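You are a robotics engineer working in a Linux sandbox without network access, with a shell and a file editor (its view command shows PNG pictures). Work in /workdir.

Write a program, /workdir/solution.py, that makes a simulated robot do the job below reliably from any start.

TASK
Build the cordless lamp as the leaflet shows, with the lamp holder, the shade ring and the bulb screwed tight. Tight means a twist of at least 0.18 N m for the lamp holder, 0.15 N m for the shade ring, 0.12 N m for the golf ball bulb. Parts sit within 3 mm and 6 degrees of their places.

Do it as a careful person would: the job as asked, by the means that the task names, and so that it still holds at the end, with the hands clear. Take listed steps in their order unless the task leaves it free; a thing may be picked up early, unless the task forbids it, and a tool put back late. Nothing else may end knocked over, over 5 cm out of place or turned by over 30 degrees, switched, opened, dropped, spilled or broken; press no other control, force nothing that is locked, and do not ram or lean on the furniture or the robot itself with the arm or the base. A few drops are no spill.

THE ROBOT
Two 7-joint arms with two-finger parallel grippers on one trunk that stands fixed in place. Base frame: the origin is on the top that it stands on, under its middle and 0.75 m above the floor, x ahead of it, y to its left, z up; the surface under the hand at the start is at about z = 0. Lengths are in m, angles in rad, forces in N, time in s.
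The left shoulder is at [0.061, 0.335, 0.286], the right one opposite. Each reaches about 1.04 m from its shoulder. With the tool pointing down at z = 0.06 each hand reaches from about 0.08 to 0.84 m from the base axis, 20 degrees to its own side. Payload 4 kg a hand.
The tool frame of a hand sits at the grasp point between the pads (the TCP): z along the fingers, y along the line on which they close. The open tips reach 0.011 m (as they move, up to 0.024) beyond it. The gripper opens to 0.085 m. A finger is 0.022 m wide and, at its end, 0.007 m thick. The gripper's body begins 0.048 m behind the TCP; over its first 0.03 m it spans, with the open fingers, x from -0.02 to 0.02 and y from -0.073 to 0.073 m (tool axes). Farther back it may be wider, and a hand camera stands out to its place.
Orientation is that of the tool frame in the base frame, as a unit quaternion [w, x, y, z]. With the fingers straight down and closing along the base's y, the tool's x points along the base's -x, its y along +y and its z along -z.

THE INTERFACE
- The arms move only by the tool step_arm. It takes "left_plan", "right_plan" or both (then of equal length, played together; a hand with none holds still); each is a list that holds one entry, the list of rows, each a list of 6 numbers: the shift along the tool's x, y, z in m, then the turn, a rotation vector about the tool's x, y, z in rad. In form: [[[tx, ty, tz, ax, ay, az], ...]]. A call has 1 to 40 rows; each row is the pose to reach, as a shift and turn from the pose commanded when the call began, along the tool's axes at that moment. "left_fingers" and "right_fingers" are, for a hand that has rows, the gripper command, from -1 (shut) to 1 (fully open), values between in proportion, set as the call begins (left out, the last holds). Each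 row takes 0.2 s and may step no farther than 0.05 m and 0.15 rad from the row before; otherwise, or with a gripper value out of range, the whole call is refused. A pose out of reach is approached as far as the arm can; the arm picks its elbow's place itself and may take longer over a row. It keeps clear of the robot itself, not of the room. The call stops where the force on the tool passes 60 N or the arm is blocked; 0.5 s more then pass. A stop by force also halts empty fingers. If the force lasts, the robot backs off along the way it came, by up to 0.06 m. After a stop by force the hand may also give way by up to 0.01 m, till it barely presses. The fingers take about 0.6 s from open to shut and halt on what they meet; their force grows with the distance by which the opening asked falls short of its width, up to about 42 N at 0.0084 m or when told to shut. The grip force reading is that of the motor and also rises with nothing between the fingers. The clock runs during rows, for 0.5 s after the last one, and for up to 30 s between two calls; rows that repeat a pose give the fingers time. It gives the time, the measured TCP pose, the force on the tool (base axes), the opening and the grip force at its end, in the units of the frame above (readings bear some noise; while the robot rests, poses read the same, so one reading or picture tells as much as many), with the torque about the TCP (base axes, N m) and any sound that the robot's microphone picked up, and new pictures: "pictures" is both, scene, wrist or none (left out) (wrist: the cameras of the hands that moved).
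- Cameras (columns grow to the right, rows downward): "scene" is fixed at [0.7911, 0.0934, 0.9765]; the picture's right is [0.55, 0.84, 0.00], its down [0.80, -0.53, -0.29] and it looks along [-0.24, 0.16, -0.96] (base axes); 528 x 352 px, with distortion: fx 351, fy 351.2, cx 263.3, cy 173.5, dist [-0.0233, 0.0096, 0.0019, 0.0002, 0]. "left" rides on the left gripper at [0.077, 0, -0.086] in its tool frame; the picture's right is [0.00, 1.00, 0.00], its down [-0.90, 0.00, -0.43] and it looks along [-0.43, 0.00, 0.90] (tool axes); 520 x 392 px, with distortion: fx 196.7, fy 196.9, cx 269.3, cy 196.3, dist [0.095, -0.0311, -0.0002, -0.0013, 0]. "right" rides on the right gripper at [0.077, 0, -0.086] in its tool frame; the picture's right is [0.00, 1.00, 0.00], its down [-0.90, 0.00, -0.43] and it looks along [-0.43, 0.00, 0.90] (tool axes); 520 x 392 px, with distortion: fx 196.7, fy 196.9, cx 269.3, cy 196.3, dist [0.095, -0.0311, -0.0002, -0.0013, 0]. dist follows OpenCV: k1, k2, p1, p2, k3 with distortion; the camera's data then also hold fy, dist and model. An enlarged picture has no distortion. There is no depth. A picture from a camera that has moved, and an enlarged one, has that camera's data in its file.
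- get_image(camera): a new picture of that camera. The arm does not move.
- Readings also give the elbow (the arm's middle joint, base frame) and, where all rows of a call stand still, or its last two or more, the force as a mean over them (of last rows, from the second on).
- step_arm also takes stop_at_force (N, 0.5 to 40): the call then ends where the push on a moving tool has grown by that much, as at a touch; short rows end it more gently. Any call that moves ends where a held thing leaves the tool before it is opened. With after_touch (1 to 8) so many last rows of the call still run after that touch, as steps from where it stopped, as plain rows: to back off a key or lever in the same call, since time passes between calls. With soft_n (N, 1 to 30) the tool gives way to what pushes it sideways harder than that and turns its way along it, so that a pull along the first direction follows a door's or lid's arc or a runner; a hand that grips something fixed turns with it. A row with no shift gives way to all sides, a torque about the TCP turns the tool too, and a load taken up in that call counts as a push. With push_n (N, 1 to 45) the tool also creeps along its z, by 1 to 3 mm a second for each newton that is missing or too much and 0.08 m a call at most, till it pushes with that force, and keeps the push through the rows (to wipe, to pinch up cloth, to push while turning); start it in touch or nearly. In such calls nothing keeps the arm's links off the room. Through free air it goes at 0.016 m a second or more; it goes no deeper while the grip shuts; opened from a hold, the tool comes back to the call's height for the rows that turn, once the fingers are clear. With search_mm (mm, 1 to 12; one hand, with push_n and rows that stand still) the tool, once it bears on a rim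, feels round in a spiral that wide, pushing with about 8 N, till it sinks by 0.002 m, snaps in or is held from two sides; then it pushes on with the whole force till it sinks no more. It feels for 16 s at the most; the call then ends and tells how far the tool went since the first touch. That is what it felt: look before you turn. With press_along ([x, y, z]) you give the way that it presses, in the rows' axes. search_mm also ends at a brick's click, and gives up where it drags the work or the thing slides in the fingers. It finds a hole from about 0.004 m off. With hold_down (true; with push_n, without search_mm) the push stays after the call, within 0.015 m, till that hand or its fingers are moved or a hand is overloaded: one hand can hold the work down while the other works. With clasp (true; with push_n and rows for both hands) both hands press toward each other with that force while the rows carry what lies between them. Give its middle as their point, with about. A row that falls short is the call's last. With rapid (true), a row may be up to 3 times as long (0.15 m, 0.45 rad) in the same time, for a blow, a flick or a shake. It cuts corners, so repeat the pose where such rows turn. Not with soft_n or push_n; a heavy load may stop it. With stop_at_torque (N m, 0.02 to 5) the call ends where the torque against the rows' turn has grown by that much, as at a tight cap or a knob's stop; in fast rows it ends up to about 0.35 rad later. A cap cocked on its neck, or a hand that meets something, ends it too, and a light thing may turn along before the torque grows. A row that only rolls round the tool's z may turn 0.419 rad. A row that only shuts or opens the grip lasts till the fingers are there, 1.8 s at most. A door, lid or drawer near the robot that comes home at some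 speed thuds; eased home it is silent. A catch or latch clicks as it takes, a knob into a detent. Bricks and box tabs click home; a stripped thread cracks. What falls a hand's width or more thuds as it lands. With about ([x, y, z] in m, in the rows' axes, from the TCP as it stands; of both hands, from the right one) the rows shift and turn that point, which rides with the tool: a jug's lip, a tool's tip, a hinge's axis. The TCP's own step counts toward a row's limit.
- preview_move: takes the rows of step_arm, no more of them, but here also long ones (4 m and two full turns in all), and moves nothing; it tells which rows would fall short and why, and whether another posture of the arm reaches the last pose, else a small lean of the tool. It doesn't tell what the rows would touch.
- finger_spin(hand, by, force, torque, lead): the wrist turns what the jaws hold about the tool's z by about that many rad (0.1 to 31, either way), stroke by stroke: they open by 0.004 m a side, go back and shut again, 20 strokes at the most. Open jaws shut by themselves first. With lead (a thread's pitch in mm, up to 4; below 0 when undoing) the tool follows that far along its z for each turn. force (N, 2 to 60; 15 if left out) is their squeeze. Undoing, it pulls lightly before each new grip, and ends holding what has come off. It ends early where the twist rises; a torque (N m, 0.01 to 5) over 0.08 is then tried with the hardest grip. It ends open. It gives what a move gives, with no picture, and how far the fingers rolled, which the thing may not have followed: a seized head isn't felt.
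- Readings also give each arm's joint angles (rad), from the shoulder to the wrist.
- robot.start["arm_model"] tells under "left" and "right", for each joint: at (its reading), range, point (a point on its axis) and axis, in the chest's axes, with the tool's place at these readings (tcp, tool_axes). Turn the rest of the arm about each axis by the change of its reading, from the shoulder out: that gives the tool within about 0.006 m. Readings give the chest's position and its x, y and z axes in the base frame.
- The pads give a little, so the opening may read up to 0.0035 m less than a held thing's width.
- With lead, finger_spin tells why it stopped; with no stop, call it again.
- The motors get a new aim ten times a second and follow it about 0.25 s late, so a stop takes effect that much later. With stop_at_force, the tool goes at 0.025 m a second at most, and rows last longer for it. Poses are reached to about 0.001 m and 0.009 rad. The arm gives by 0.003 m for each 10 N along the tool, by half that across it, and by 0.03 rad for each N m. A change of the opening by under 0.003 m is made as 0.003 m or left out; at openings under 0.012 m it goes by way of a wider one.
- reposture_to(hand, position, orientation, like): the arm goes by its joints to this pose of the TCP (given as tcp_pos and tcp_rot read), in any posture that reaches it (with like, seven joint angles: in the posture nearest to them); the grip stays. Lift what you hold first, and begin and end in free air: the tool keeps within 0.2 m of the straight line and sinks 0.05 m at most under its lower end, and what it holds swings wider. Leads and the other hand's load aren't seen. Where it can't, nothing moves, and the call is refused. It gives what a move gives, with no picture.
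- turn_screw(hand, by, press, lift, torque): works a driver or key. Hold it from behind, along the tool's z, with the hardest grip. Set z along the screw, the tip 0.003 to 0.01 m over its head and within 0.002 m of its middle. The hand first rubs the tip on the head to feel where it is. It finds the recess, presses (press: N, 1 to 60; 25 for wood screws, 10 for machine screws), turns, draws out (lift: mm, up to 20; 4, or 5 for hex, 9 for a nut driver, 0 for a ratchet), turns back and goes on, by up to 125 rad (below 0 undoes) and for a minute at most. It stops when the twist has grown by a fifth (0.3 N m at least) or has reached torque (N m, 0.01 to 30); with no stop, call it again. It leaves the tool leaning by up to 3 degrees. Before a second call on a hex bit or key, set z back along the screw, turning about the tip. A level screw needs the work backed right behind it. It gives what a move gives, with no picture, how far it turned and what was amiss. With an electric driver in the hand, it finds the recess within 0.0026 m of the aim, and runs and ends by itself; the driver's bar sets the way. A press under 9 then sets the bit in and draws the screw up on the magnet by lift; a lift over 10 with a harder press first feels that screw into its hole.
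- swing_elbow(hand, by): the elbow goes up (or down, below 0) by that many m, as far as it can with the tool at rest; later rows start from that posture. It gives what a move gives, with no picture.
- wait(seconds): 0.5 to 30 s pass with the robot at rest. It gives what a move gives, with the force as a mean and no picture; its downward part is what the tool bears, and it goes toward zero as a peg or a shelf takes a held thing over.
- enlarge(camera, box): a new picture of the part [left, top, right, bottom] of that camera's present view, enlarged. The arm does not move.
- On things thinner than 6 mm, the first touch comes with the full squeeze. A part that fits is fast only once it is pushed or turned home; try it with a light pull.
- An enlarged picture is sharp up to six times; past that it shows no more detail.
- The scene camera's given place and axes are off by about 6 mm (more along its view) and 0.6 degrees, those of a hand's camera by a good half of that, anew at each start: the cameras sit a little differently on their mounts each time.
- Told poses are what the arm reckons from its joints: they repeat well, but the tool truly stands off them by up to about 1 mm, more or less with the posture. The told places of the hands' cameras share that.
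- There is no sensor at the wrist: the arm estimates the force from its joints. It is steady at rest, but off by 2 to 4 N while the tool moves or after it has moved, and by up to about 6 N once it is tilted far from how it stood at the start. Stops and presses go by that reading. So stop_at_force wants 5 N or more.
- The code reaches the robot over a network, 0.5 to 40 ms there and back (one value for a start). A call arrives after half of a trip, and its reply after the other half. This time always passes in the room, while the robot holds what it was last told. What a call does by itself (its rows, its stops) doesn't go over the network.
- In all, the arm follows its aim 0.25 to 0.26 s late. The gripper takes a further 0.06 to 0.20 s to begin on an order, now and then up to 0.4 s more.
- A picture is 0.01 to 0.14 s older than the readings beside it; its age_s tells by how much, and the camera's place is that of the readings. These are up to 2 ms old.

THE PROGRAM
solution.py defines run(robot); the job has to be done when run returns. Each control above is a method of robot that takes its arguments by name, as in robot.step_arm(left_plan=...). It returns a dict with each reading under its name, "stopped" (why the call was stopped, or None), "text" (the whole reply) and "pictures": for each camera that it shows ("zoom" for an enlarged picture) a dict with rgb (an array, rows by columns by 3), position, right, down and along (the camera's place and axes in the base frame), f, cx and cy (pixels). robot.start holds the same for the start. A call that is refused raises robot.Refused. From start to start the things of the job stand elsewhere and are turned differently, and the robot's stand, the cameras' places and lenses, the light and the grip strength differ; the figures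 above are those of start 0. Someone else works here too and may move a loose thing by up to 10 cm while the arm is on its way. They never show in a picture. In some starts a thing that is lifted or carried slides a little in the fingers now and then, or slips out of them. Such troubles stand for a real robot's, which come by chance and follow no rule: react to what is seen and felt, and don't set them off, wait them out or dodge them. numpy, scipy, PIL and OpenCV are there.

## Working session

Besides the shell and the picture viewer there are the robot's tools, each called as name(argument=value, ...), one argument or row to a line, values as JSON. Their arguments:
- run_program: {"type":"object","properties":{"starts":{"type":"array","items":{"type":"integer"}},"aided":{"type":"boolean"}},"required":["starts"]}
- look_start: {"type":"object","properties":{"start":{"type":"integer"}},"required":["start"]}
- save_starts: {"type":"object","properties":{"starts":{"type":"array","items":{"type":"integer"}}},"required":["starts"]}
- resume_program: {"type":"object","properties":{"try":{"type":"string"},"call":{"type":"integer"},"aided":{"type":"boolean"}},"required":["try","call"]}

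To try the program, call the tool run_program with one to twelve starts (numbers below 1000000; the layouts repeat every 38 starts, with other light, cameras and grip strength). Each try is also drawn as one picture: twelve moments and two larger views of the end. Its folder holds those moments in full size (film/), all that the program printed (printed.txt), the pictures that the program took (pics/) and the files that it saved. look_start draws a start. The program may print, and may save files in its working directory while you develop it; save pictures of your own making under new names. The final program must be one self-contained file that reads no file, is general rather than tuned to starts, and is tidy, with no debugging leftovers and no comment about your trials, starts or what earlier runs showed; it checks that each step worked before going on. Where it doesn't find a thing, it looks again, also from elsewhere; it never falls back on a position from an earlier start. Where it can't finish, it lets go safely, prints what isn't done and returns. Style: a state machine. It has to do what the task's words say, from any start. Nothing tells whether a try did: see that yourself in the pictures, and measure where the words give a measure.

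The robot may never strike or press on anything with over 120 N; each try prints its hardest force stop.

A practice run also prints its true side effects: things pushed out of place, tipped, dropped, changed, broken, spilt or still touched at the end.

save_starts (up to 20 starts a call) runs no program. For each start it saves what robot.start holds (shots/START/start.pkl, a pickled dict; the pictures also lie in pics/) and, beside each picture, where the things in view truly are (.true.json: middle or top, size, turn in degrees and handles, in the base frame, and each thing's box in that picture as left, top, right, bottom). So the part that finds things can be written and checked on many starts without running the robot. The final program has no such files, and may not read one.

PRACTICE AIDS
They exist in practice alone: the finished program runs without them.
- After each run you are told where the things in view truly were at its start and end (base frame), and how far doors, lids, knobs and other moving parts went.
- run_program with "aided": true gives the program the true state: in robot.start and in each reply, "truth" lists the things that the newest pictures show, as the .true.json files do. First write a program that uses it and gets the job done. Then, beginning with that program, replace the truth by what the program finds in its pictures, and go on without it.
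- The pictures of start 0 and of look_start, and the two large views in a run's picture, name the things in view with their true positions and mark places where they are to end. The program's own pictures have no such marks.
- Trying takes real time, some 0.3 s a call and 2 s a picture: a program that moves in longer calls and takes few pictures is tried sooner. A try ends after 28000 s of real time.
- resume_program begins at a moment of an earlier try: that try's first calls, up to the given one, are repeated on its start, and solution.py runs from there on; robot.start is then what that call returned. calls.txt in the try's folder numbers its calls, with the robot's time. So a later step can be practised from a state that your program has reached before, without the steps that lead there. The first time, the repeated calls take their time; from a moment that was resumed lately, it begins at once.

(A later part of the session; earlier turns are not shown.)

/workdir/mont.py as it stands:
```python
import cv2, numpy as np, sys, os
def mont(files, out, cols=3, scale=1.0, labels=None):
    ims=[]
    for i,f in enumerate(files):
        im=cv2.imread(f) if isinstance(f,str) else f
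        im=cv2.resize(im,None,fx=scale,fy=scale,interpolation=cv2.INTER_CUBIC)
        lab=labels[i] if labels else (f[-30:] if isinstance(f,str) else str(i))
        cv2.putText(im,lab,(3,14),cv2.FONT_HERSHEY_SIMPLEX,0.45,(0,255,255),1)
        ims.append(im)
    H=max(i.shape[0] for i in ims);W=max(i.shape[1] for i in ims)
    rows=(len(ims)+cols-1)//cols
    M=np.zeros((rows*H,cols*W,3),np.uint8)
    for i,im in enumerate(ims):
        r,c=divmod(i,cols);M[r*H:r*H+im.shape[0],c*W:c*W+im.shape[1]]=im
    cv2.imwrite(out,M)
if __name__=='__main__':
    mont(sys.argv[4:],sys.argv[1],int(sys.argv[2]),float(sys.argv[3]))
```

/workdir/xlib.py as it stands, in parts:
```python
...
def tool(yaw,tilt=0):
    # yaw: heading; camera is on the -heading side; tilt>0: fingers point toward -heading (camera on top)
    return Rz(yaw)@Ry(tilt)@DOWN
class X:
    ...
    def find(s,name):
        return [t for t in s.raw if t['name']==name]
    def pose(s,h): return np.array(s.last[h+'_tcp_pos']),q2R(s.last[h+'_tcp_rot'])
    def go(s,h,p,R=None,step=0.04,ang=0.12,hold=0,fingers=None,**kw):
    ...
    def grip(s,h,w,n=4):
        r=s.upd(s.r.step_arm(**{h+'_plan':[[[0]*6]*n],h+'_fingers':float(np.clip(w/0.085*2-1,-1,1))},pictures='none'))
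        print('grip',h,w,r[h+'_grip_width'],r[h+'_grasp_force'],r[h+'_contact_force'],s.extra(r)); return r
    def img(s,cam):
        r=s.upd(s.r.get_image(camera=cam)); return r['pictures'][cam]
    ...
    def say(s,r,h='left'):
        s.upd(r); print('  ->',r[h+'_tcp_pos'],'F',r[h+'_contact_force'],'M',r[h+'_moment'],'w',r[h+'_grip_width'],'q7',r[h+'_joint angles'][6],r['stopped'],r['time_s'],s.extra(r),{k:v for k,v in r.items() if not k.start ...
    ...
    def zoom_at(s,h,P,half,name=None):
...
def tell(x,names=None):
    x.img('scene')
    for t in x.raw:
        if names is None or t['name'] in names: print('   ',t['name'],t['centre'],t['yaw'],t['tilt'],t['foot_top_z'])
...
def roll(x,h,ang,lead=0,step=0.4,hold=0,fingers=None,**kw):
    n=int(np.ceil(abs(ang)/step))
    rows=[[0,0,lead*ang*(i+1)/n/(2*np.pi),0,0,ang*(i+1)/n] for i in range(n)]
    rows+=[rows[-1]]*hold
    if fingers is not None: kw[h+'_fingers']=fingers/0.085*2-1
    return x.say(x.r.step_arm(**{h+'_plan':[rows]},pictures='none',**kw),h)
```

resume_program(
  try="008_start20",
  call=87,
  aided=true,
)

```text
start 20: the program ran to its end; ended at 194 s after 34 calls; force stops 0; side effects: twin holder is still touched; twin medium was dropped, not set down; twin foot was dropped, not set down; twin large was dropped, not set down; picture: runs/010_start20/film.png
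truly, at the start (base frame, m): lamp base middle [0.418, 0.299, 0.114], turned 43.0 degrees; foot collar middle [0.606, 0.271, 0.014], turned 140.0 degrees; large crystal ball middle [0.556, 0.034, 0.031], turned 178.0 degrees; spacer middle [0.716, 0.145, 0.011], turned -34.0 degrees; medium crystal ball middle [0.624, 0.149, 0.027], turned -89.0 degrees; spacer middle [0.481, 0.128, 0.011], turned 140.0 degrees; small crystal ball middle [0.57, 0.199, 0.022], turned -153.0 degrees; neck sleeve middle [0.763, 0.134, 0.012], turned 75.0 degrees; drum shade middle [0.212, 0.463, 0.05], turned -30.0 degrees; lamp holder middle [0.379, 0.498, 0.034], turned 141.0 degrees; shade ring middle [0.317, 0.548, 0.013], turned 141.0 degrees; golf ball bulb middle [0.254, 0.598, 0.032], turned 141.0 degrees; cordless lamp leaflet middle [0.239, 0.065, 0.133], turned 141.0 degrees; lamp shade tray middle [0.254, 0.47, 0.012], turned 141.0 degrees; lamp stem tray middle [0.6, 0.146, 0.008], turned 140.0 degrees
truly, at the end (base frame, m): lamp base middle [0.418, 0.299, 0.114], turned 43.0 degrees; foot collar middle [0.418, 0.298, 0.029], turned 133.0 degrees; large crystal ball middle [0.417, 0.298, 0.064], turned -176.0 degrees; spacer middle [0.418, 0.298, 0.096], turned -12.0 degrees; medium crystal ball middle [0.419, 0.298, 0.124], turned -93.0 degrees; spacer middle [0.417, 0.298, 0.151], turned 154.0 degrees; small crystal ball middle [0.418, 0.298, 0.174], turned -147.0 degrees; neck sleeve middle [0.418, 0.299, 0.203], turned 74.0 degrees; drum shade middle [0.212, 0.463, 0.05], turned -30.0 degrees; lamp holder middle [0.418, 0.299, 0.247], turned -26.0 degrees; shade ring middle [0.316, 0.548, 0.013], turned 141.0 degrees; golf ball bulb middle [0.254, 0.598,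 0.032], turned 141.0 degrees; cordless lamp leaflet middle [0.239, 0.065, 0.133], turned 141.0 degrees; lamp stem tray middle [0.598, 0.149, 0.008], turned 139.0 degrees; lamp shade tray middle [0.254, 0.47, 0.012], turned 141.0 degrees
asured one'] {"left joints allow a turn about the tool's z of": [5.061, -2.094]}
    lamp base [0.418, 0.299, 0.114] 43.0 0 [0.0, 0.228]
    lamp holder [0.418, 0.299, 0.247] 1.0 0 [0.218, 0.276]
  -> [0.4181, 0.2987, 0.2567] F [0.5, 1.1, -0.7] M [-0.42, 0.06, -0.02] w 0.0348 q7 -1.593 None 184.6 [] {"left joints allow a turn about the tool's z of": [5.061, -2.269]}
    lamp base [0.418, 0.299, 0.114] 43.0 0 [0.0, 0.228]
    lamp holder [0.418, 0.299, 0.247] -3.0 0 [0.218, 0.276]
  -> [0.4181, 0.2987, 0.2567] F [0.2, 0.7, -1.1] M [-0.26, -0.07, 0.06] w 0.0348 q7 -1.55 None 185.9 [] {"left joints allow a turn about the tool's z of": [5.061, -2.269]}
    lamp base [0.418, 0.299, 0.114] 43.0 0 [0.0, 0.228]
    lamp holder [0.418, 0.299, 0.247] -6.0 0 [0.218, 0.276]
  -> [0.4181, 0.2987, 0.2567] F [0.6, 1.7, -1.2] M [-0.38, 0.21, 0.07] w 0.0348 q7 -1.504 None 187.3 [] {"left joints allow a turn about the tool's z of": [4.887, -2.269]}
    lamp base [0.418, 0.299, 0.114] 43.0 0 [0.0, 0.228]
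    lamp holder [0.418, 0.299, 0.247] -9.0 0 [0.218, 0.276]
  -> [0.4181, 0.2987, 0.2567] F [1.2, 1.5, -0.9] M [-0.36, 0.28, 0.12] w 0.0348 q7 -1.459 None 188.7 [] {"left joints allow a turn about the tool's z of": [4.887, -2.443]}
    lamp base [0.418, 0.299, 0.114] 43.0 0 [0.0, 0.228]
    lamp holder [0.418, 0.299, 0.247] -13.0 0 [0.218, 0.276]
  -> [0.418, 0.2987, 0.2566] F [0.4, 2.0, -0.3] M [-0.44, 0.11, 0.04] w 0.0348 q7 -1.41 None 190.0 [] {"left joints allow a turn about the tool's z of": [4.887, -2.443]}
    lamp base [0.418, 0.299, 0.114] 43.0 0 [0.0, 0.228]
    lamp holder [0.418, 0.299, 0.247] -16.0 0 [0.218, 0.276]
  -> [0.418, 0.2987, 0.2566] F [1.3, 1.9, 0.4] M [-0.49, 0.19, 0.07] w 0.0348 q7 -1.363 None 191.4 [] {"left joints allow a turn about the tool's z of": [4.712, -2.443]}
    lamp base [0.418, 0.299, 0.114] 43.0 0 [0.0, 0.228]
    lamp holder [0.418, 0.299, 0.247] -20.0 0 [0.218, 0.276]
  -> [0.418, 0.2987, 0.2566] F [0.7, 1.6, 0.1] M [-0.36, 0.09, 0.01] w 0.0348 q7 -1.321 None 192.7 [] {"left joints allow a turn about the tool's z of": [4.712, -2.618]}
    lamp base [0.418, 0.299, 0.114] 43.0 0 [0.0, 0.228]
    lamp holder [0.418, 0.299, 0.247] -23.0 0 [0.218, 0.276]
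  -> [0.418, 0.2987, 0.2566] F [1.2, 2.2, -0.2] M [-0.48, 0.27, -0.03] w 0.0348 q7 -1.274 None 194.1 [] {"left joints allow a turn about the tool's z of": [4.712, -2.618]}
    lamp base [0.418, 0.299, 0.114] 43.0 0 [0.0, 0.228]
    lamp holder [0.418, 0.299, 0.247] -26.0 0 [0.218, 0.276]
```

```bash
cd /workdir; cat runs/010_start20/printed.txt | cut -c1-260 | sed -e 's/{"left joints allow.*//'
```

```text
go left [0.418 0.299 0.3  ] err [ 0.3 -0.4  0. ] rot [-0.11  0.23 -0.11] F [1.3, 2.3, -0.5] w 0.0348 None t 147.5 []
  -> [0.419, 0.2999, 0.3005] F [0.4, 2.0, 0.6] M [-0.5, 0.13, -0.01] w 0.0348 q7 -2.08 None 150.3 [] 
go left [0.418 0.299 0.272] err [-0.7 -0.4 -0.7] rot [-0.15 -0.21 -0.  ] F [0.7, 1.7, -0.6] w 0.0348 None t 151.2 []
go left [0.418 0.299 0.272] err [ 0.9 -0.3  0.1] rot [-0.15 -0.21 -0.  ] F [0.5, 1.8, -0.8] w 0.0348 None t 152.2 []
go left [0.418 0.299 0.248] err [ 0.5 -0.1 13.5] rot [ 0.02  0.11 -0.11] F [0.9, -0.4, 1.2] w 0.0348 stopped in row 7 (left hand): the force on the tool changed by as much as was asked; the commanded pose now lies on the row's line, as far along as the tool go
  -> [0.4185, 0.2989, 0.2615] F [0.6, -0.3, 5.4] M [-0.21, 0.39, 0.07] w 0.0348 q7 -2.042 None 155.2 [] 
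  -> [0.4182, 0.2991, 0.2602] F [-0.7, 0.8, 4.3] M [-0.04, 0.05, 0.08] w 0.0348 q7 1.618 None 160.9 [] 
    lamp base [0.418, 0.299, 0.114] 43.0 0 [0.0, 0.228]
    lamp holder [0.418, 0.299, 0.249] -7.0 0 [0.22, 0.278]
grip left 0.046 0.0464 0.1 [0.8, 0.7, 0.4] []
  -> [0.4187, 0.2992, 0.2586] F [1.0, 0.5, -0.2] M [-0.24, 0.18, 0.03] w 0.0464 q7 -2.019 None 167.5 [] 
grip left 0.0 0.0345 40.7 [2.0, 0.0, 1.2] []
real 26.544434070587158
  -> [0.4183, 0.2992, 0.2571] F [0.8, 1.1, -0.3] M [-0.32, 0.19, 0.13] w 0.0345 q7 1.662 None 174.3 [] 
    lamp base [0.418, 0.299, 0.114] 43.0 0 [0.0, 0.228]
    lamp holder [0.418, 0.299, 0.247] 44.0 0 [0.218, 0.276]
grip left 0.046 0.0461 0.1 [1.5, 2.0, 0.2] []
  -> [0.418, 0.2988, 0.2567] F [1.8, 1.4, 0.2] M [-0.33, 0.33, 0.08] w 0.0461 q7 -2.012 None 180.3 [] 
grip left 0.0 0.0348 40.2 [1.7, 0.5, 0.3] []
real 21.800694942474365
  -> [0.4181, 0.2987, 0.2566] F [0.6, 1.3, 0.6] M [-0.46, 0.18, 0.02] w 0.0348 q7 -1.641 stopped in row 3 (left hand): the torque grew by the amount asked; the commanded pose is now the measured one 183.2 ['stopped in row 3 (left hand): the torque grew by the 
    lamp base [0.418, 0.299, 0.114] 43.0 0 [0.0, 0.228]
    lamp holder [0.418, 0.299, 0.247] 1.0 0 [0.218, 0.276]
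  -> [0.4181, 0.2987, 0.2567] F [0.5, 1.1, -0.7] M [-0.42, 0.06, -0.02] w 0.0348 q7 -1.593 None 184.6 [] 
    lamp base [0.418, 0.299, 0.114] 43.0 0 [0.0, 0.228]
    lamp holder [0.418, 0.299, 0.247] -3.0 0 [0.218, 0.276]
  -> [0.4181, 0.2987, 0.2567] F [0.2, 0.7, -1.1] M [-0.26, -0.07, 0.06] w 0.0348 q7 -1.55 None 185.9 [] 
    lamp base [0.418, 0.299, 0.114] 43.0 0 [0.0, 0.228]
    lamp holder [0.418, 0.299, 0.247] -6.0 0 [0.218, 0.276]
  -> [0.4181, 0.2987, 0.2567] F [0.6, 1.7, -1.2] M [-0.38, 0.21, 0.07] w 0.0348 q7 -1.504 None 187.3 [] 
    lamp base [0.418, 0.299, 0.114] 43.0 0 [0.0, 0.228]
    lamp holder [0.418, 0.299, 0.247] -9.0 0 [0.218, 0.276]
  -> [0.4181, 0.2987, 0.2567] F [1.2, 1.5, -0.9] M [-0.36, 0.28, 0.12] w 0.0348 q7 -1.459 None 188.7 [] 
    lamp base [0.418, 0.299, 0.114] 43.0 0 [0.0, 0.228]
    lamp holder [0.418, 0.299, 0.247] -13.0 0 [0.218, 0.276]
  -> [0.418, 0.2987, 0.2566] F [0.4, 2.0, -0.3] M [-0.44, 0.11, 0.04] w 0.0348 q7 -1.41 None 190.0 [] 
    lamp base [0.418, 0.299, 0.114] 43.0 0 [0.0, 0.228]
    lamp holder [0.418, 0.299, 0.247] -16.0 0 [0.218, 0.276]
  -> [0.418, 0.2987, 0.2566] F [1.3, 1.9, 0.4] M [-0.49, 0.19, 0.07] w 0.0348 q7 -1.363 None 191.4 [] 
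    lamp base [0.418, 0.299, 0.114] 43.0 0 [0.0, 0.228]
    lamp holder [0.418, 0.299, 0.247] -20.0 0 [0.218, 0.276]
  -> [0.418, 0.2987, 0.2566] F [0.7, 1.6, 0.1] M [-0.36, 0.09, 0.01] w 0.0348 q7 -1.321 None 192.7 [] 
    lamp base [0.418, 0.299, 0.114] 43.0 0 [0.0, 0.228]
    lamp holder [0.418, 0.299, 0.247] -23.0 0 [0.218, 0.276]
  -> [0.418, 0.2987, 0.2566] F [1.2, 2.2, -0.2] M [-0.48, 0.27, -0.03] w 0.0348 q7 -1.274 None 194.1 [] 
    lamp base [0.418, 0.299, 0.114] 43.0 0 [0.0, 0.228]
    lamp holder [0.418, 0.299, 0.247] -26.0 0 [0.218, 0.276]
```

```bash
cd /workdir; tail -1 runs/010_start20/calls.txt; cat > e8.py <<'E'
def run(robot):
    x=X(robot); h='left'
    for k in range(3):
        x.say(robot.wait(seconds=0.5))
    for k in range(3):
        x.say(robot.wait(seconds=3))
    roll(x,h,4.0,lead=0.0015)
    x.grip(h,0.046,2)
    roll(x,h,-4.5)
    x.grip(h,0.0,2)
    roll(x,h,4.5,lead=0.0015)
    tell(x,['lamp holder','lamp base'])
    x.grip(h,0.046,2)
    roll(x,h,-3)
    x.say(robot.finger_spin(hand=h,by=8,force=15,torque=0.25,lead=1.5))
    tell(x,['lamp holder','lamp base'])
    x.grip(h,0.0,2)
    x.say(robot.wait(seconds=2))
    for k in range(5):
        roll(x,h,0.04,hold=1)
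        x.say(robot.wait(seconds=2))
        tell(x,['lamp holder','lamp base'])
E
cat xlib.py e8.py > solution.py
```

```text
121 194.1 s get_image
```

resume_program(
  try="010_start20",
  call=120,
  aided=true,
)

```text
start 20: the program ran to its end; ended at 278 s after 33 calls; force stops 0; side effects: twin holder is still touched; twin medium was dropped, not set down; twin foot was dropped, not set down; twin large was dropped, not set down; picture: runs/011_start20/film.png
truly, at the start (base frame, m): lamp base middle [0.418, 0.299, 0.114], turned 43.0 degrees; foot collar middle [0.606, 0.271, 0.014], turned 140.0 degrees; large crystal ball middle [0.556, 0.034, 0.031], turned 178.0 degrees; spacer middle [0.716, 0.145, 0.011], turned -34.0 degrees; medium crystal ball middle [0.624, 0.149, 0.027], turned -89.0 degrees; spacer middle [0.481, 0.128, 0.011], turned 140.0 degrees; small crystal ball middle [0.57, 0.199, 0.022], turned -153.0 degrees; neck sleeve middle [0.763, 0.134, 0.012], turned 75.0 degrees; drum shade middle [0.212, 0.463, 0.05], turned -30.0 degrees; lamp holder middle [0.379, 0.498, 0.034], turned 141.0 degrees; shade ring middle [0.317, 0.548, 0.013], turned 141.0 degrees; golf ball bulb middle [0.254, 0.598, 0.032], turned 141.0 degrees; cordless lamp leaflet middle [0.239, 0.065, 0.133], turned 141.0 degrees; lamp shade tray middle [0.254, 0.47, 0.012], turned 141.0 degrees; lamp stem tray middle [0.6, 0.146, 0.008], turned 140.0 degrees
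truly, at the end (base frame, m): lamp base middle [0.418, 0.301, 0.114], turned 40.0 degrees; foot collar middle [0.418, 0.301, 0.029], turned 130.0 degrees; large crystal ball middle [0.418, 0.3, 0.064], turned -179.0 degrees; spacer middle [0.418, 0.3, 0.096], turned -16.0 degrees; medium crystal ball middle [0.419, 0.3, 0.123], turned -96.0 degrees; spacer middle [0.418, 0.3, 0.151], turned 150.0 degrees; small crystal ball middle [0.419, 0.3, 0.174], turned -151.0 degrees; neck sleeve middle [0.418, 0.3, 0.203], turned 70.0 degrees; drum shade middle [0.212, 0.463, 0.05], turned -30.0 degrees; lamp holder middle [0.418, 0.301, 0.244], turned -104.0 degrees; shade ring middle [0.316, 0.548, 0.013], turned 141.0 degrees; golf ball bulb middle [0.254, 0.598, 0.032], turned 141.0 degrees; cordless lamp leaflet middle [0.239, 0.065, 0.133], turned 141.0 degrees; lamp stem tray middle [0.598, 0.149, 0.008], turned 139.0 degrees; lamp shade tray middle [0.254, 0.47, 0.012], turned 141.0 degrees
.254] F [2.2, 1.3, -0.6] M [-0.38, 0.4, 0.12] w 0.0516 q7 0.335 the twist at the wrist rose to the torque asked for 256.5 ['fingers rolled: 5.061', 'strokes: 4', 'stopped: the twist at the wrist rose to the torque asked for'] {'fingers rolled': 5.061, 'strokes': 4}
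    lamp base [0.418, 0.301, 0.114] 40.0 0 [0.0, 0.228]
    lamp holder [0.418, 0.301, 0.244] -93.0 0 [0.215, 0.273]
grip left 0.0 0.0351 40.7 [2.0, 1.4, -0.4] []
  -> [0.4179, 0.3005, 0.2542] F [2.0, 1.3, -0.4] M [-0.38, 0.39, 0.12] w 0.0351 q7 0.335 None 260.9 [] {}
  -> [0.4179, 0.3005, 0.2542] F [0.7, 0.7, -0.9] M [-0.31, 0.23, 0.23] w 0.0351 q7 0.367 None 261.8 [] {"left joints allow a turn about the tool's z of": [2.793, -3.491]}
  -> [0.4179, 0.3005, 0.2542] F [0.8, 1.1, -0.9] M [-0.36, 0.25, 0.12] w 0.0351 q7 0.37 None 264.3 [] {}
    lamp base [0.418, 0.301, 0.114] 40.0 0 [0.0, 0.228]
    lamp holder [0.418, 0.301, 0.244] -95.0 0 [0.215, 0.273]
  -> [0.4179, 0.3005, 0.2542] F [1.2, 1.9, -0.3] M [-0.4, 0.25, 0.31] w 0.0351 q7 0.407 None 265.3 [] {"left joints allow a turn about the tool's z of": [2.793, -3.665]}
  -> [0.4179, 0.3005, 0.2542] F [1.1, 2.1, -0.3] M [-0.41, 0.25, 0.19] w 0.0351 q7 0.41 None 267.8 [] {}
    lamp base [0.418, 0.301, 0.114] 40.0 0 [0.0, 0.228]
    lamp holder [0.418, 0.301, 0.244] -97.0 0 [0.215, 0.273]
  -> [0.4179, 0.3005, 0.2542] F [0.9, 0.6, -0.9] M [-0.32, 0.25, 0.37] w 0.0351 q7 0.445 None 268.7 [] {"left joints allow a turn about the tool's z of": [2.793, -3.665]}
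  -> [0.4179, 0.3005, 0.2542] F [0.8, 0.9, -0.7] M [-0.31, 0.24, 0.21] w 0.0351 q7 0.45 None 271.3 [] {}
    lamp base [0.418, 0.301, 0.114] 40.0 0 [0.0, 0.228]
    lamp holder [0.418, 0.301, 0.244] -100.0 0 [0.215, 0.273]
  -> [0.4179, 0.3005, 0.2541] F [0.4, 2.0, -0.5] M [-0.48, 0.08, 0.34] w 0.0351 q7 0.487 None 272.2 [] {"left joints allow a turn about the tool's z of": [2.618, -3.665]}
  -> [0.4179, 0.3005, 0.2541] F [0.2, 1.9, -0.5] M [-0.41, 0.07, 0.15] w 0.0351 q7 0.492 None 274.7 [] {}
    lamp base [0.418, 0.301, 0.114] 40.0 0 [0.0, 0.228]
    lamp holder [0.418, 0.301, 0.244] -102.0 0 [0.215, 0.273]
  -> [0.418, 0.3006, 0.2541] F [1.0, 1.2, 0.9] M [-0.26, 0.14, 0.39] w 0.0351 q7 0.522 None 275.7 [] {"left joints allow a turn about the tool's z of": [2.618, -3.665]}
  -> [0.418, 0.3006, 0.2541] F [1.2, 1.3, 0.9] M [-0.32, 0.13, 0.26] w 0.0351 q7 0.525 None 278.2 [] {}
    lamp base [0.418, 0.301, 0.114] 40.0 0 [0.0, 0.228]
    lamp holder [0.418, 0.301, 0.244] -104.0 0 [0.215, 0.273]
```

```bash
cd /workdir; cat runs/011_start20/printed.txt | cut -c1-330 | sed -e 's/{"left joints allow.*//'
```

```text
  -> [0.4179, 0.2986, 0.2565] F [1.2, 2.5, -0.3] M [-0.5, 0.27, -0.04] w 0.0348 q7 -1.274 None 195.1 [] {}
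  -> [0.4179, 0.2986, 0.2565] F [1.4, 2.3, -0.2] M [-0.48, 0.3, -0.05] w 0.0348 q7 -1.274 None 196.1 [] {}
  -> [0.4179, 0.2986, 0.2565] F [1.4, 2.5, -0.2] M [-0.5, 0.3, -0.07] w 0.0348 q7 -1.274 None 197.1 [] {}
  -> [0.4179, 0.2986, 0.2565] F [1.3, 2.2, -0.2] M [-0.46, 0.29, -0.06] w 0.0348 q7 -1.274 None 200.7 [] {}
  -> [0.4179, 0.2986, 0.2564] F [1.1, 2.6, 0.0] M [-0.45, 0.26, -0.04] w 0.0348 q7 -1.274 None 204.2 [] {}
  -> [0.4179, 0.2986, 0.2564] F [0.9, 2.9, -0.1] M [-0.48, 0.22, -0.05] w 0.0348 q7 -1.274 None 207.7 [] {}
  -> [0.4182, 0.3004, 0.2555] F [-1.0, 2.6, -0.5] M [-0.26, -0.05, 0.11] w 0.0348 q7 1.499 None 211.4 [] 
grip left 0.046 0.0461 0.0 [0.6, 1.3, -0.2] []
  -> [0.4172, 0.2994, 0.2565] F [0.4, 1.9, -0.3] M [-0.42, 0.13, 0.08] w 0.0461 q7 -1.318 None 217.3 [] 
grip left 0.0 0.0348 40.2 [3.0, 3.3, -0.7] []
  -> [0.4185, 0.3012, 0.2554] F [1.8, 3.2, -1.1] M [-0.14, -0.2, -0.02] w 0.0348 q7 1.511 None 222.6 [] 
    lamp base [0.418, 0.301, 0.114] 41.0 0 [0.0, 0.228]
    lamp holder [0.418, 0.301, 0.245] -154.0 0 [0.216, 0.274]
grip left 0.046 0.0461 0.1 [0.2, 0.8, 0.1] []
  -> [0.4178, 0.2987, 0.2554] F [0.1, 1.9, -0.5] M [-0.4, 0.14, 0.06] w 0.0461 q7 -0.625 None 226.8 [] 
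  -> [0.4179, 0.3005, 0.254] F [2.2, 1.3, -0.6] M [-0.38, 0.4, 0.12] w 0.0516 q7 0.335 the twist at the wrist rose to the torque asked for 256.5 ['fingers rolled: 5.061', 'strokes: 4', 'stopped: the twist at the wrist rose to the torque asked for'] {'fingers rolled': 5.061, 'strokes': 4}
    lamp base [0.418, 0.301, 0.114] 40.0 0 [0.0, 0.228]
    lamp holder [0.418, 0.301, 0.244] -93.0 0 [0.215, 0.273]
grip left 0.0 0.0351 40.7 [2.0, 1.4, -0.4] []
  -> [0.4179, 0.3005, 0.2542] F [2.0, 1.3, -0.4] M [-0.38, 0.39, 0.12] w 0.0351 q7 0.335 None 260.9 [] {}
  -> [0.4179, 0.3005, 0.2542] F [0.7, 0.7, -0.9] M [-0.31, 0.23, 0.23] w 0.0351 q7 0.367 None 261.8 [] 
  -> [0.4179, 0.3005, 0.2542] F [0.8, 1.1, -0.9] M [-0.36, 0.25, 0.12] w 0.0351 q7 0.37 None 264.3 [] {}
    lamp base [0.418, 0.301, 0.114] 40.0 0 [0.0, 0.228]
    lamp holder [0.418, 0.301, 0.244] -95.0 0 [0.215, 0.273]
  -> [0.4179, 0.3005, 0.2542] F [1.2, 1.9, -0.3] M [-0.4, 0.25, 0.31] w 0.0351 q7 0.407 None 265.3 [] 
  -> [0.4179, 0.3005, 0.2542] F [1.1, 2.1, -0.3] M [-0.41, 0.25, 0.19] w 0.0351 q7 0.41 None 267.8 [] {}
    lamp base [0.418, 0.301, 0.114] 40.0 0 [0.0, 0.228]
    lamp holder [0.418, 0.301, 0.244] -97.0 0 [0.215, 0.273]
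  -> [0.4179, 0.3005, 0.2542] F [0.9, 0.6, -0.9] M [-0.32, 0.25, 0.37] w 0.0351 q7 0.445 None 268.7 [] 
  -> [0.4179, 0.3005, 0.2542] F [0.8, 0.9, -0.7] M [-0.31, 0.24, 0.21] w 0.0351 q7 0.45 None 271.3 [] {}
    lamp base [0.418, 0.301, 0.114] 40.0 0 [0.0, 0.228]
    lamp holder [0.418, 0.301, 0.244] -100.0 0 [0.215, 0.273]
  -> [0.4179, 0.3005, 0.2541] F [0.4, 2.0, -0.5] M [-0.48, 0.08, 0.34] w 0.0351 q7 0.487 None 272.2 [] 
  -> [0.4179, 0.3005, 0.2541] F [0.2, 1.9, -0.5] M [-0.41, 0.07, 0.15] w 0.0351 q7 0.492 None 274.7 [] {}
    lamp base [0.418, 0.301, 0.114] 40.0 0 [0.0, 0.228]
    lamp holder [0.418, 0.301, 0.244] -102.0 0 [0.215, 0.273]
  -> [0.418, 0.3006, 0.2541] F [1.0, 1.2, 0.9] M [-0.26, 0.14, 0.39] w 0.0351 q7 0.522 None 275.7 [] 
  -> [0.418, 0.3006, 0.2541] F [1.2, 1.3, 0.9] M [-0.32, 0.13, 0.26] w 0.0351 q7 0.525 None 278.2 [] {}
    lamp base [0.418, 0.301, 0.114] 40.0 0 [0.0, 0.228]
    lamp holder [0.418, 0.301, 0.244] -104.0 0 [0.215, 0.273]
```

```bash
cd /workdir; tail -1 runs/011_start20/calls.txt
cat > e9.py <<'E'
def run(robot):
    x=X(robot); h='left'
    x.grip(h,0.05,2)
    p,R=x.pose(h); base=p.copy()
    x.go(h,[p[0],p[1],0.36],R)
    x.go('right',[0.45,-0.15,0.4])
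    tell(x,['drum shade'])
    c=np.array(x.find('drum shade')[0]['centre'])
    a=0.7
    g=c+0.079*np.array([np.cos(a),np.sin(a),0])
    R=tool(a+np.pi/2)
    x.go(h,[g[0],g[1],0.36],R,fingers=-0.4)
    x.go(h,[g[0],g[1],0.13],R,hold=1)
    x.go(h,[g[0],g[1],0.09],R,step=0.01,hold=1)
    x.grip(h,0.0)
    x.go(h,[g[0],g[1],0.38],R)
    tell(x,['drum shade'])
    im=x.img(h); cv2.imwrite('shade_in_hand.png',im['rgb'][:,:,::-1])
    c=np.array(x.find('drum shade')[0]['centre']); b=np.array(x.find('lamp holder')[0]['centre'])
    p,R=x.pose(h); p[:2]+=b[:2]-c[:2]
    x.go(h,p,R,hold=1)
    p[2]=0.33
    x.go(h,p,R,hold=1)
    x.zoom_at(h,[b[0],b[1],0.28],0.04,'shade_above')
    tell(x,['drum shade','lamp holder'])
    p[2]=0.27
    x.go(h,p,R,step=0.003,stop_at_force=6)
    tell(x,['drum shade','lamp holder'])
    x.zoom_at(h,[b[0],b[1],0.26],0.04,'shade_on')
    x.grip(h,0.025)
    p,R=x.pose(h);p[2]=0.38
    x.go(h,p,R)
    tell(x,['drum shade','lamp holder','lamp base'])
    c=np.array(x.find('shade ring')[0]['centre']); R=tool(np.pi+0.7)
    x.go(h,[c[0],c[1],0.38],R,fingers=0.3)
    x.go(h,[c[0],c[1],0.07],R)
    x.go(h,[c[0],c[1],0.031],R,step=0.02,hold=1)
    x.grip(h,0)
    x.go(h,[c[0],c[1],0.38],R)
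    x.zoom_at(h,x.pose(h)[0]+[0,0,-0.01],0.04,'hand_ring')
    R=tool(np.pi+2.0)
    x.go(h,[b[0],b[1],0.38],R)
    x.go(h,[b[0],b[1],0.305],R,hold=1)
    x.go(h,[b[0],b[1],0.305],R,hold=1)
    x.zoom_at(h,x.pose(h)[0]+[0,0,-0.02],0.04,'ring_above')
    x.go(h,[b[0],b[1],0.27],R,step=0.002,stop_at_force=6)
    tell(x,['drum shade','shade ring','lamp base'])
    x.say(robot.step_arm(left_plan=[[[0]*6]*3],push_n=5,pictures='none'))
    roll(x,h,4.5,push_n=4,hold=1)
    tell(x,['drum shade','shade ring','lamp base'])
    x.zoom_at('scene',x.pose(h)[0]+[0,0,0.02],0.12,'ring_scene')
E
cat xlib.py e9.py > solution.py
```

```text
153 278.2 s get_image
```

resume_program(
  try="011_start20",
  call=153,
  aided=true,
)

```text
start 20: the program ran to its end; ended at 331 s after 38 calls; force stops 0; side effects: twin ring is still touched; twin medium was dropped, not set down; twin foot was dropped, not set down; twin large was dropped, not set down; picture: runs/012_start20/film.png
truly, at the start (base frame, m): lamp base middle [0.418, 0.299, 0.114], turned 43.0 degrees; foot collar middle [0.606, 0.271, 0.014], turned 140.0 degrees; large crystal ball middle [0.556, 0.034, 0.031], turned 178.0 degrees; spacer middle [0.716, 0.145, 0.011], turned -34.0 degrees; medium crystal ball middle [0.624, 0.149, 0.027], turned -89.0 degrees; spacer middle [0.481, 0.128, 0.011], turned 140.0 degrees; small crystal ball middle [0.57, 0.199, 0.022], turned -153.0 degrees; neck sleeve middle [0.763, 0.134, 0.012], turned 75.0 degrees; drum shade middle [0.212, 0.463, 0.05], turned -30.0 degrees; lamp holder middle [0.379, 0.498, 0.034], turned 141.0 degrees; shade ring middle [0.317, 0.548, 0.013], turned 141.0 degrees; golf ball bulb middle [0.254, 0.598, 0.032], turned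 141.0 degrees; cordless lamp leaflet middle [0.239, 0.065, 0.133], turned 141.0 degrees; lamp shade tray middle [0.254, 0.47, 0.012], turned 141.0 degrees; lamp stem tray middle [0.6, 0.146, 0.008], turned 140.0 degrees
truly, at the end (base frame, m): lamp base middle [0.418, 0.301, 0.114], turned 40.0 degrees; foot collar middle [0.418, 0.3, 0.029], turned 129.0 degrees; large crystal ball middle [0.417, 0.3, 0.064], turned -179.0 degrees; spacer middle [0.418, 0.3, 0.096], turned -16.0 degrees; medium crystal ball middle [0.419, 0.3, 0.123], turned -96.0 degrees; small crystal ball middle [0.419, 0.3, 0.174], turned -151.0 degrees; neck sleeve middle [0.418, 0.3, 0.203], turned 70.0 degrees; drum shade middle [0.418, 0.302, 0.262], turned -30.0 degrees; lamp holder middle [0.418, 0.301, 0.244], turned -104.0 degrees; shade ring middle [0.418, 0.301, 0.265], turned -43.0 degrees; golf ball bulb middle [0.254, 0.598, 0.032], turned 141.0 degrees; cordless lamp leaflet middle [0.239, 0.065, 0.133], turned 141.0 degrees; lamp stem tray middle [0.598, 0.149, 0.008], turned 139.0 degrees; lamp shade tray middle [0.254, 0.47, 0.012], turned 141.0 degrees
 pose now lies on the row's line, as far along as the tool got"]
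    drum shade [0.418, 0.302, 0.262] -30.0 0 [0.217, 0.307]
    lamp holder [0.418, 0.301, 0.244] -104.0 0 [0.215, 0.273]
grip left 0.025 0.0249 0.1 [1.1, 1.9, 0.7] []
go left [0.478  0.3522 0.38  ] err [-0.5 -0.2 -0.9] rot [-0.06  0.15  0.  ] F [0.6, 1.7, 0.0] w 0.0249 None t 303.6 []
    lamp base [0.418, 0.301, 0.114] 40.0 0 [0.0, 0.228]
    drum shade [0.418, 0.302, 0.262] -30.0 0 [0.217, 0.307]
    lamp holder [0.418, 0.301, 0.244] -104.0 0 [0.215, 0.273]
go left [0.316 0.548 0.38 ] err [-0.6 -0.2 -0.2] rot [-0.14 -0.29  0.13] F [-0.1, 1.7, 0.4] w 0.056 None t 306.9 []
go left [0.316 0.548 0.07 ] err [0.1 0.2 0.3] rot [ 0.15 -0.07 -0.12] F [0.4, 1.6, -0.7] w 0.056 None t 309.1 []
go left [0.316 0.548 0.031] err [-0.3 -0.1 -0.9] rot [ 0.11  0.04 -0.12] F [0.7, 0.8, 0.5] w 0.056 None t 310.2 []
grip left 0 0.04 40.4 [0.3, 0.4, 0.8] []
go left [0.316 0.548 0.38 ] err [0.1 0.6 1.2] rot [-0.04  0.11  0.03] F [0.5, 1.9, -1.2] w 0.04 None t 314.3 []
go left [0.418 0.301 0.38 ] err [ 1.5 -0.2 -0.4] rot [-0.1   0.06 -0.25] F [1.5, 3.3, 0.9] w 0.04 None t 317.2 []
go left [0.418 0.301 0.305] err [-0.5  1.  -0.6] rot [-0.1   0.06  0.16] F [1.5, 0.8, 0.3] w 0.0397 None t 318.3 []
go left [0.418 0.301 0.305] err [0.5 0.4 0.7] rot [-0.1   0.06  0.16] F [0.8, 0.4, -1.0] w 0.0397 None t 319.3 []
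go left [0.418 0.301 0.27 ] err [ 0.2 -0.3 11.7] rot [0.06 0.1  0.16] F [1.4, 1.6, 0.5] w 0.0397 stopped in row 13 (left hand): the force on the tool changed by as much as was asked; the commanded pose now lies on the row's line, as far along as the tool got t 322.5 ["stopped in row 13 (left hand): the force on the tool changed by as much as was asked; the commanded pose now lies on the row's line, as far along as the tool got"]
    lamp base [0.418, 0.301, 0.114] 40.0 0 [0.0, 0.228]
    drum shade [0.418, 0.302, 0.262] -30.0 0 [0.217, 0.307]
    shade ring [0.418, 0.301, 0.266] -145.0 0 [0.259, 0.274]
  -> [0.4182, 0.3007, 0.2817] F [0.0, 1.8, 4.7] M [-0.37, 0.29, 0.02] w 0.0397 q7 -2.063 None 323.7 [] {"left joints allow a turn about the tool's z of": [5.236, -1.047]}
  -> [0.4184, 0.3012, 0.2802] F [-0.1, 1.7, 4.0] M [-0.17, 0.14, -0.01] w 0.0397 q7 2.342 None 331.1 [] {"left joints allow a turn about the tool's z of": [0.698, -5.585]}
    lamp base [0.418, 0.301, 0.114] 40.0 0 [0.0, 0.228]
    drum shade [0.418, 0.302, 0.262] -30.0 0 [0.217, 0.307]
    shade ring [0.418, 0.301, 0.265] -43.0 0 [0.257, 0.272]
```

```bash
cd /workdir; cd runs/012_start20; cat printed.txt | cut -c1-230 | sed -e 's/{"left joints allow.*//'; python3 ../../mont.py ../../v/a.png 3 1.1 *shade*.png *ring*.png; tail -1 calls.txt
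```

```text
grip left 0.05 0.0505 0.2 [0.8, 1.7, 1.0] []
go left [0.4181 0.3006 0.36  ] err [ 1.1 -0.8  0.1] rot [0. 0. 0.] F [1.3, 1.3, 1.2] w 0.0505 None t 281.5 []
go right [ 0.45 -0.15  0.4 ] err [-0.3  1.  -1. ] rot [0. 0. 0.] F [2.4, -0.2, -1.8] w 0.0853 None t 283.6 []
    drum shade [0.212, 0.463, 0.05] -30.0 0 [0.005, 0.095]
go left [0.2724 0.5139 0.36  ] err [-1.2  0.   0.7] rot [-0.05 -0.1   0.25] F [0.1, 0.3, 0.1] w 0.0255 None t 285.5 []
go left [0.2724 0.5139 0.13  ] err [-2.   0.1  0.5] rot [-0.01  0.26  0.2 ] F [1.9, 0.8, 0.9] w 0.0255 None t 287.4 []
go left [0.2724 0.5139 0.09  ] err [ 0.1 -0.7 -0.6] rot [ 0.04  0.36 -0.16] F [-0.1, 1.3, 1.2] w 0.0255 None t 289.2 []
grip left 0.0 0.0023 35.0 [0.6, 1.0, 0.7] []
go left [0.2724 0.5139 0.38  ] err [-0.8 -0.2  0.3] rot [ 0.16 -0.2  -0.16] F [-0.5, 1.5, -1.8] w 0.0023 None t 293.0 []
    drum shade [0.212, 0.463, 0.34] -30.0 1 [0.294, 0.386]
go left [0.4776 0.3517 0.3803] err [ 0.5  0.1 -0.2] rot [0. 0. 0.] F [-0.7, 1.4, -0.4] w 0.0023 None t 296.0 []
go left [0.4776 0.3517 0.33  ] err [-0.9  0.4  0. ] rot [0. 0. 0.] F [0.4, -0.2, -0.3] w 0.0023 None t 297.1 []
    drum shade [0.417, 0.302, 0.29] -30.0 1 [0.244, 0.336]
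    lamp holder [0.418, 0.301, 0.244] -104.0 0 [0.215, 0.273]
go left [0.4776 0.3517 0.27  ] err [ 0.4  0.5 31.2] rot [-0.06  0.15  0.  ] F [1.3, 2.3, 1.2] w 0.0023 stopped in row 13 (left hand): the force on the tool changed by as much as was asked; the commanded pose now lies on the row's 
    drum shade [0.418, 0.302, 0.262] -30.0 0 [0.217, 0.307]
    lamp holder [0.418, 0.301, 0.244] -104.0 0 [0.215, 0.273]
grip left 0.025 0.0249 0.1 [1.1, 1.9, 0.7] []
go left [0.478  0.3522 0.38  ] err [-0.5 -0.2 -0.9] rot [-0.06  0.15  0.  ] F [0.6, 1.7, 0.0] w 0.0249 None t 303.6 []
    lamp base [0.418, 0.301, 0.114] 40.0 0 [0.0, 0.228]
    drum shade [0.418, 0.302, 0.262] -30.0 0 [0.217, 0.307]
    lamp holder [0.418, 0.301, 0.244] -104.0 0 [0.215, 0.273]
go left [0.316 0.548 0.38 ] err [-0.6 -0.2 -0.2] rot [-0.14 -0.29  0.13] F [-0.1, 1.7, 0.4] w 0.056 None t 306.9 []
go left [0.316 0.548 0.07 ] err [0.1 0.2 0.3] rot [ 0.15 -0.07 -0.12] F [0.4, 1.6, -0.7] w 0.056 None t 309.1 []
go left [0.316 0.548 0.031] err [-0.3 -0.1 -0.9] rot [ 0.11  0.04 -0.12] F [0.7, 0.8, 0.5] w 0.056 None t 310.2 []
grip left 0 0.04 40.4 [0.3, 0.4, 0.8] []
go left [0.316 0.548 0.38 ] err [0.1 0.6 1.2] rot [-0.04  0.11  0.03] F [0.5, 1.9, -1.2] w 0.04 None t 314.3 []
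go left [0.418 0.301 0.38 ] err [ 1.5 -0.2 -0.4] rot [-0.1   0.06 -0.25] F [1.5, 3.3, 0.9] w 0.04 None t 317.2 []
go left [0.418 0.301 0.305] err [-0.5  1.  -0.6] rot [-0.1   0.06  0.16] F [1.5, 0.8, 0.3] w 0.0397 None t 318.3 []
go left [0.418 0.301 0.305] err [0.5 0.4 0.7] rot [-0.1   0.06  0.16] F [0.8, 0.4, -1.0] w 0.0397 None t 319.3 []
go left [0.418 0.301 0.27 ] err [ 0.2 -0.3 11.7] rot [0.06 0.1  0.16] F [1.4, 1.6, 0.5] w 0.0397 stopped in row 13 (left hand): the force on the tool changed by as much as was asked; the commanded pose now lies on the row's line, 
    lamp base [0.418, 0.301, 0.114] 40.0 0 [0.0, 0.228]
    drum shade [0.418, 0.302, 0.262] -30.0 0 [0.217, 0.307]
    shade ring [0.418, 0.301, 0.266] -145.0 0 [0.259, 0.274]
  -> [0.4182, 0.3007, 0.2817] F [0.0, 1.8, 4.7] M [-0.37, 0.29, 0.02] w 0.0397 q7 -2.063 None 323.7 [] 
  -> [0.4184, 0.3012, 0.2802] F [-0.1, 1.7, 4.0] M [-0.17, 0.14, -0.01] w 0.0397 q7 2.342 None 331.1 [] 
    lamp base [0.418, 0.301, 0.114] 40.0 0 [0.0, 0.228]
    drum shade [0.418, 0.302, 0.262] -30.0 0 [0.217, 0.307]
    shade ring [0.418, 0.301, 0.265] -43.0 0 [0.257, 0.272]
191 331.2 s enlarge
```

View /workdir/v/a.png

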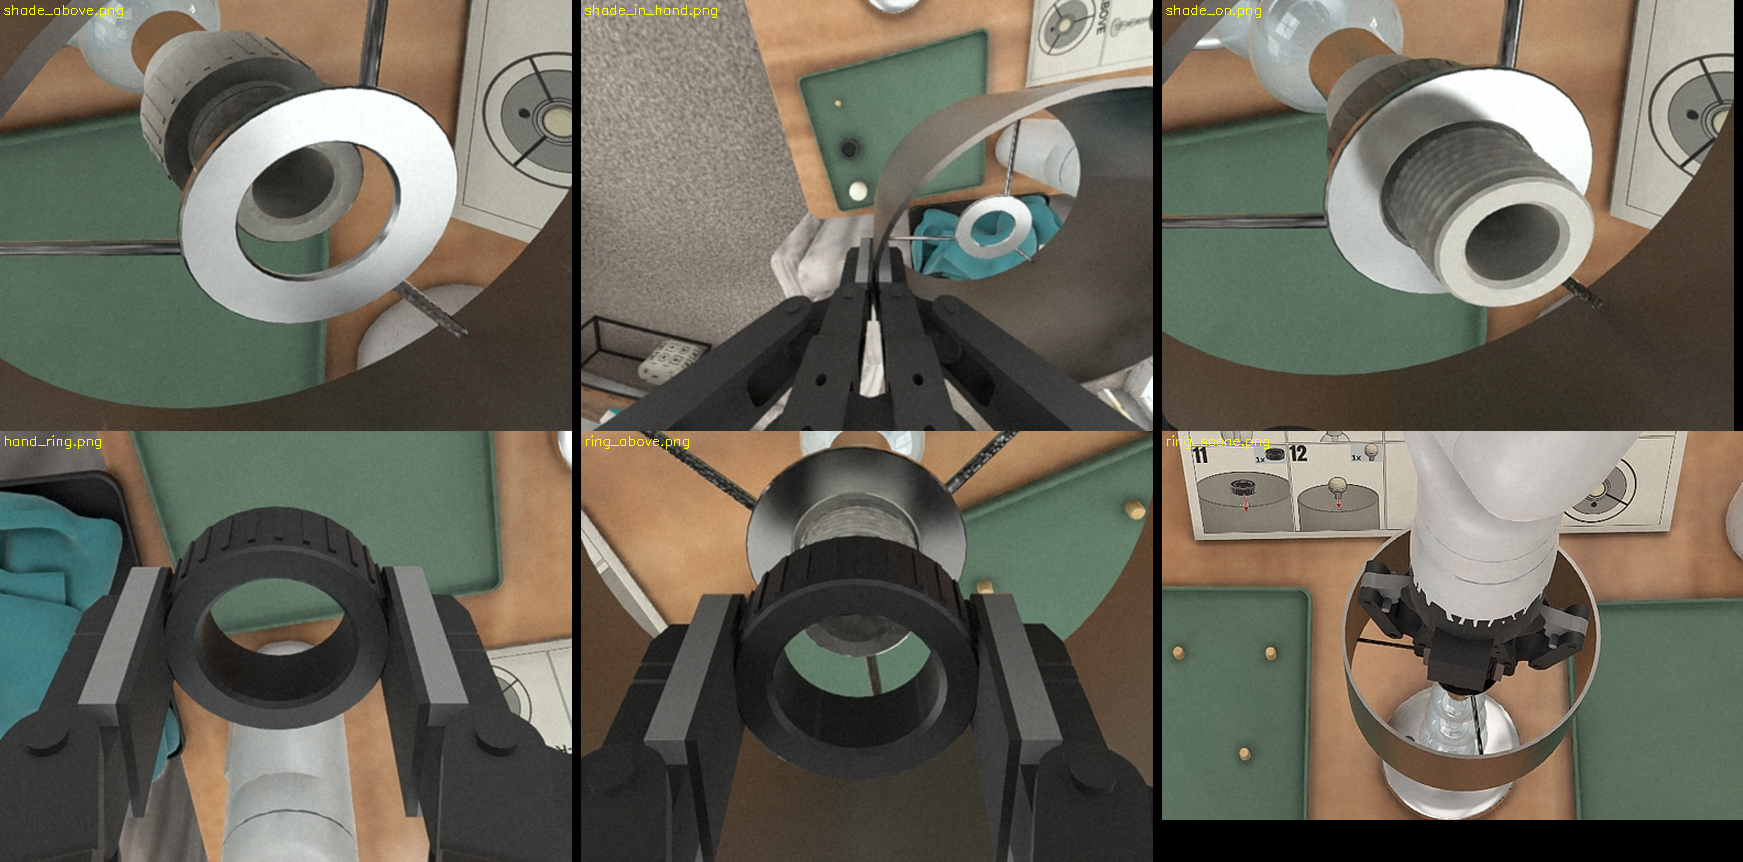

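```bash
cd /workdir; cat > e10.py <<'E'
def run(robot):
    x=X(robot); h='left'
    p0,R=x.pose(h)
    def recentre(dz=0):
        p,R=x.pose(h); x.go(h,[0.4182,0.3008,p[2]+dz],tool(math.atan2(-R[1,0],-R[0,0])))
    for k in range(4):
        x.grip(h,0.05,2)
        roll(x,h,-4.6); recentre()
        x.grip(h,0.0,2)
        r=roll(x,h,4.6,push_n=3,stop_at_torque=0.25,hold=1)
        tell(x,['drum shade','shade ring','lamp base'])
        if r['stopped'] or x.find('shade ring')[0]['foot_top_z'][0]<0.2535: break
    x.grip(h,0.05,2)
    roll(x,h,-3); recentre()
    x.say(robot.finger_spin(hand=h,by=8,force=15,torque=0.25,lead=2))
    tell(x,['drum shade','shade ring','lamp base'])
    p,R=x.pose(h)
    x.go(h,[p[0],p[1],0.38],R)
    R=tool(np.pi+0.9)
    x.go(h,[0.254,0.598,0.38],R,fingers=0.3)
    x.go(h,[0.254,0.598,0.09],R)
    x.zoom_at(h,[0.254,0.598,0.035],0.04,'bulb_stand')
    x.go(h,[0.254,0.598,0.05],R,step=0.02,hold=1)
    x.grip(h,0.033)
    x.go(h,[0.254,0.598,0.38],R)
    x.zoom_at(h,x.pose(h)[0]+[0,0,-0.01],0.04,'bulb_hand')
    tell(x,['golf ball bulb'])
    R=tool(np.pi+2.0)
    b=[0.418,0.301]
    x.go(h,[b[0],b[1],0.38],R)
    x.go(h,[b[0],b[1],0.325],R,hold=1)
    x.go(h,[b[0],b[1],0.325],R,hold=1)
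    x.go(h,[b[0],b[1],0.29],R,step=0.002,stop_at_force=6)
    tell(x,['golf ball bulb'])
    x.zoom_at(h,x.pose(h)[0]+[0,0,-0.02],0.04,'bulb_in')
    x.grip(h,0.05,4)
    x.say(robot.wait(seconds=1))
    tell(x,['golf ball bulb'])
    x.zoom_at(h,x.pose(h)[0]+[0,0,-0.02],0.04,'bulb_loose')
E
cat xlib.py e10.py > solution.py
```

```text
(no output)
```

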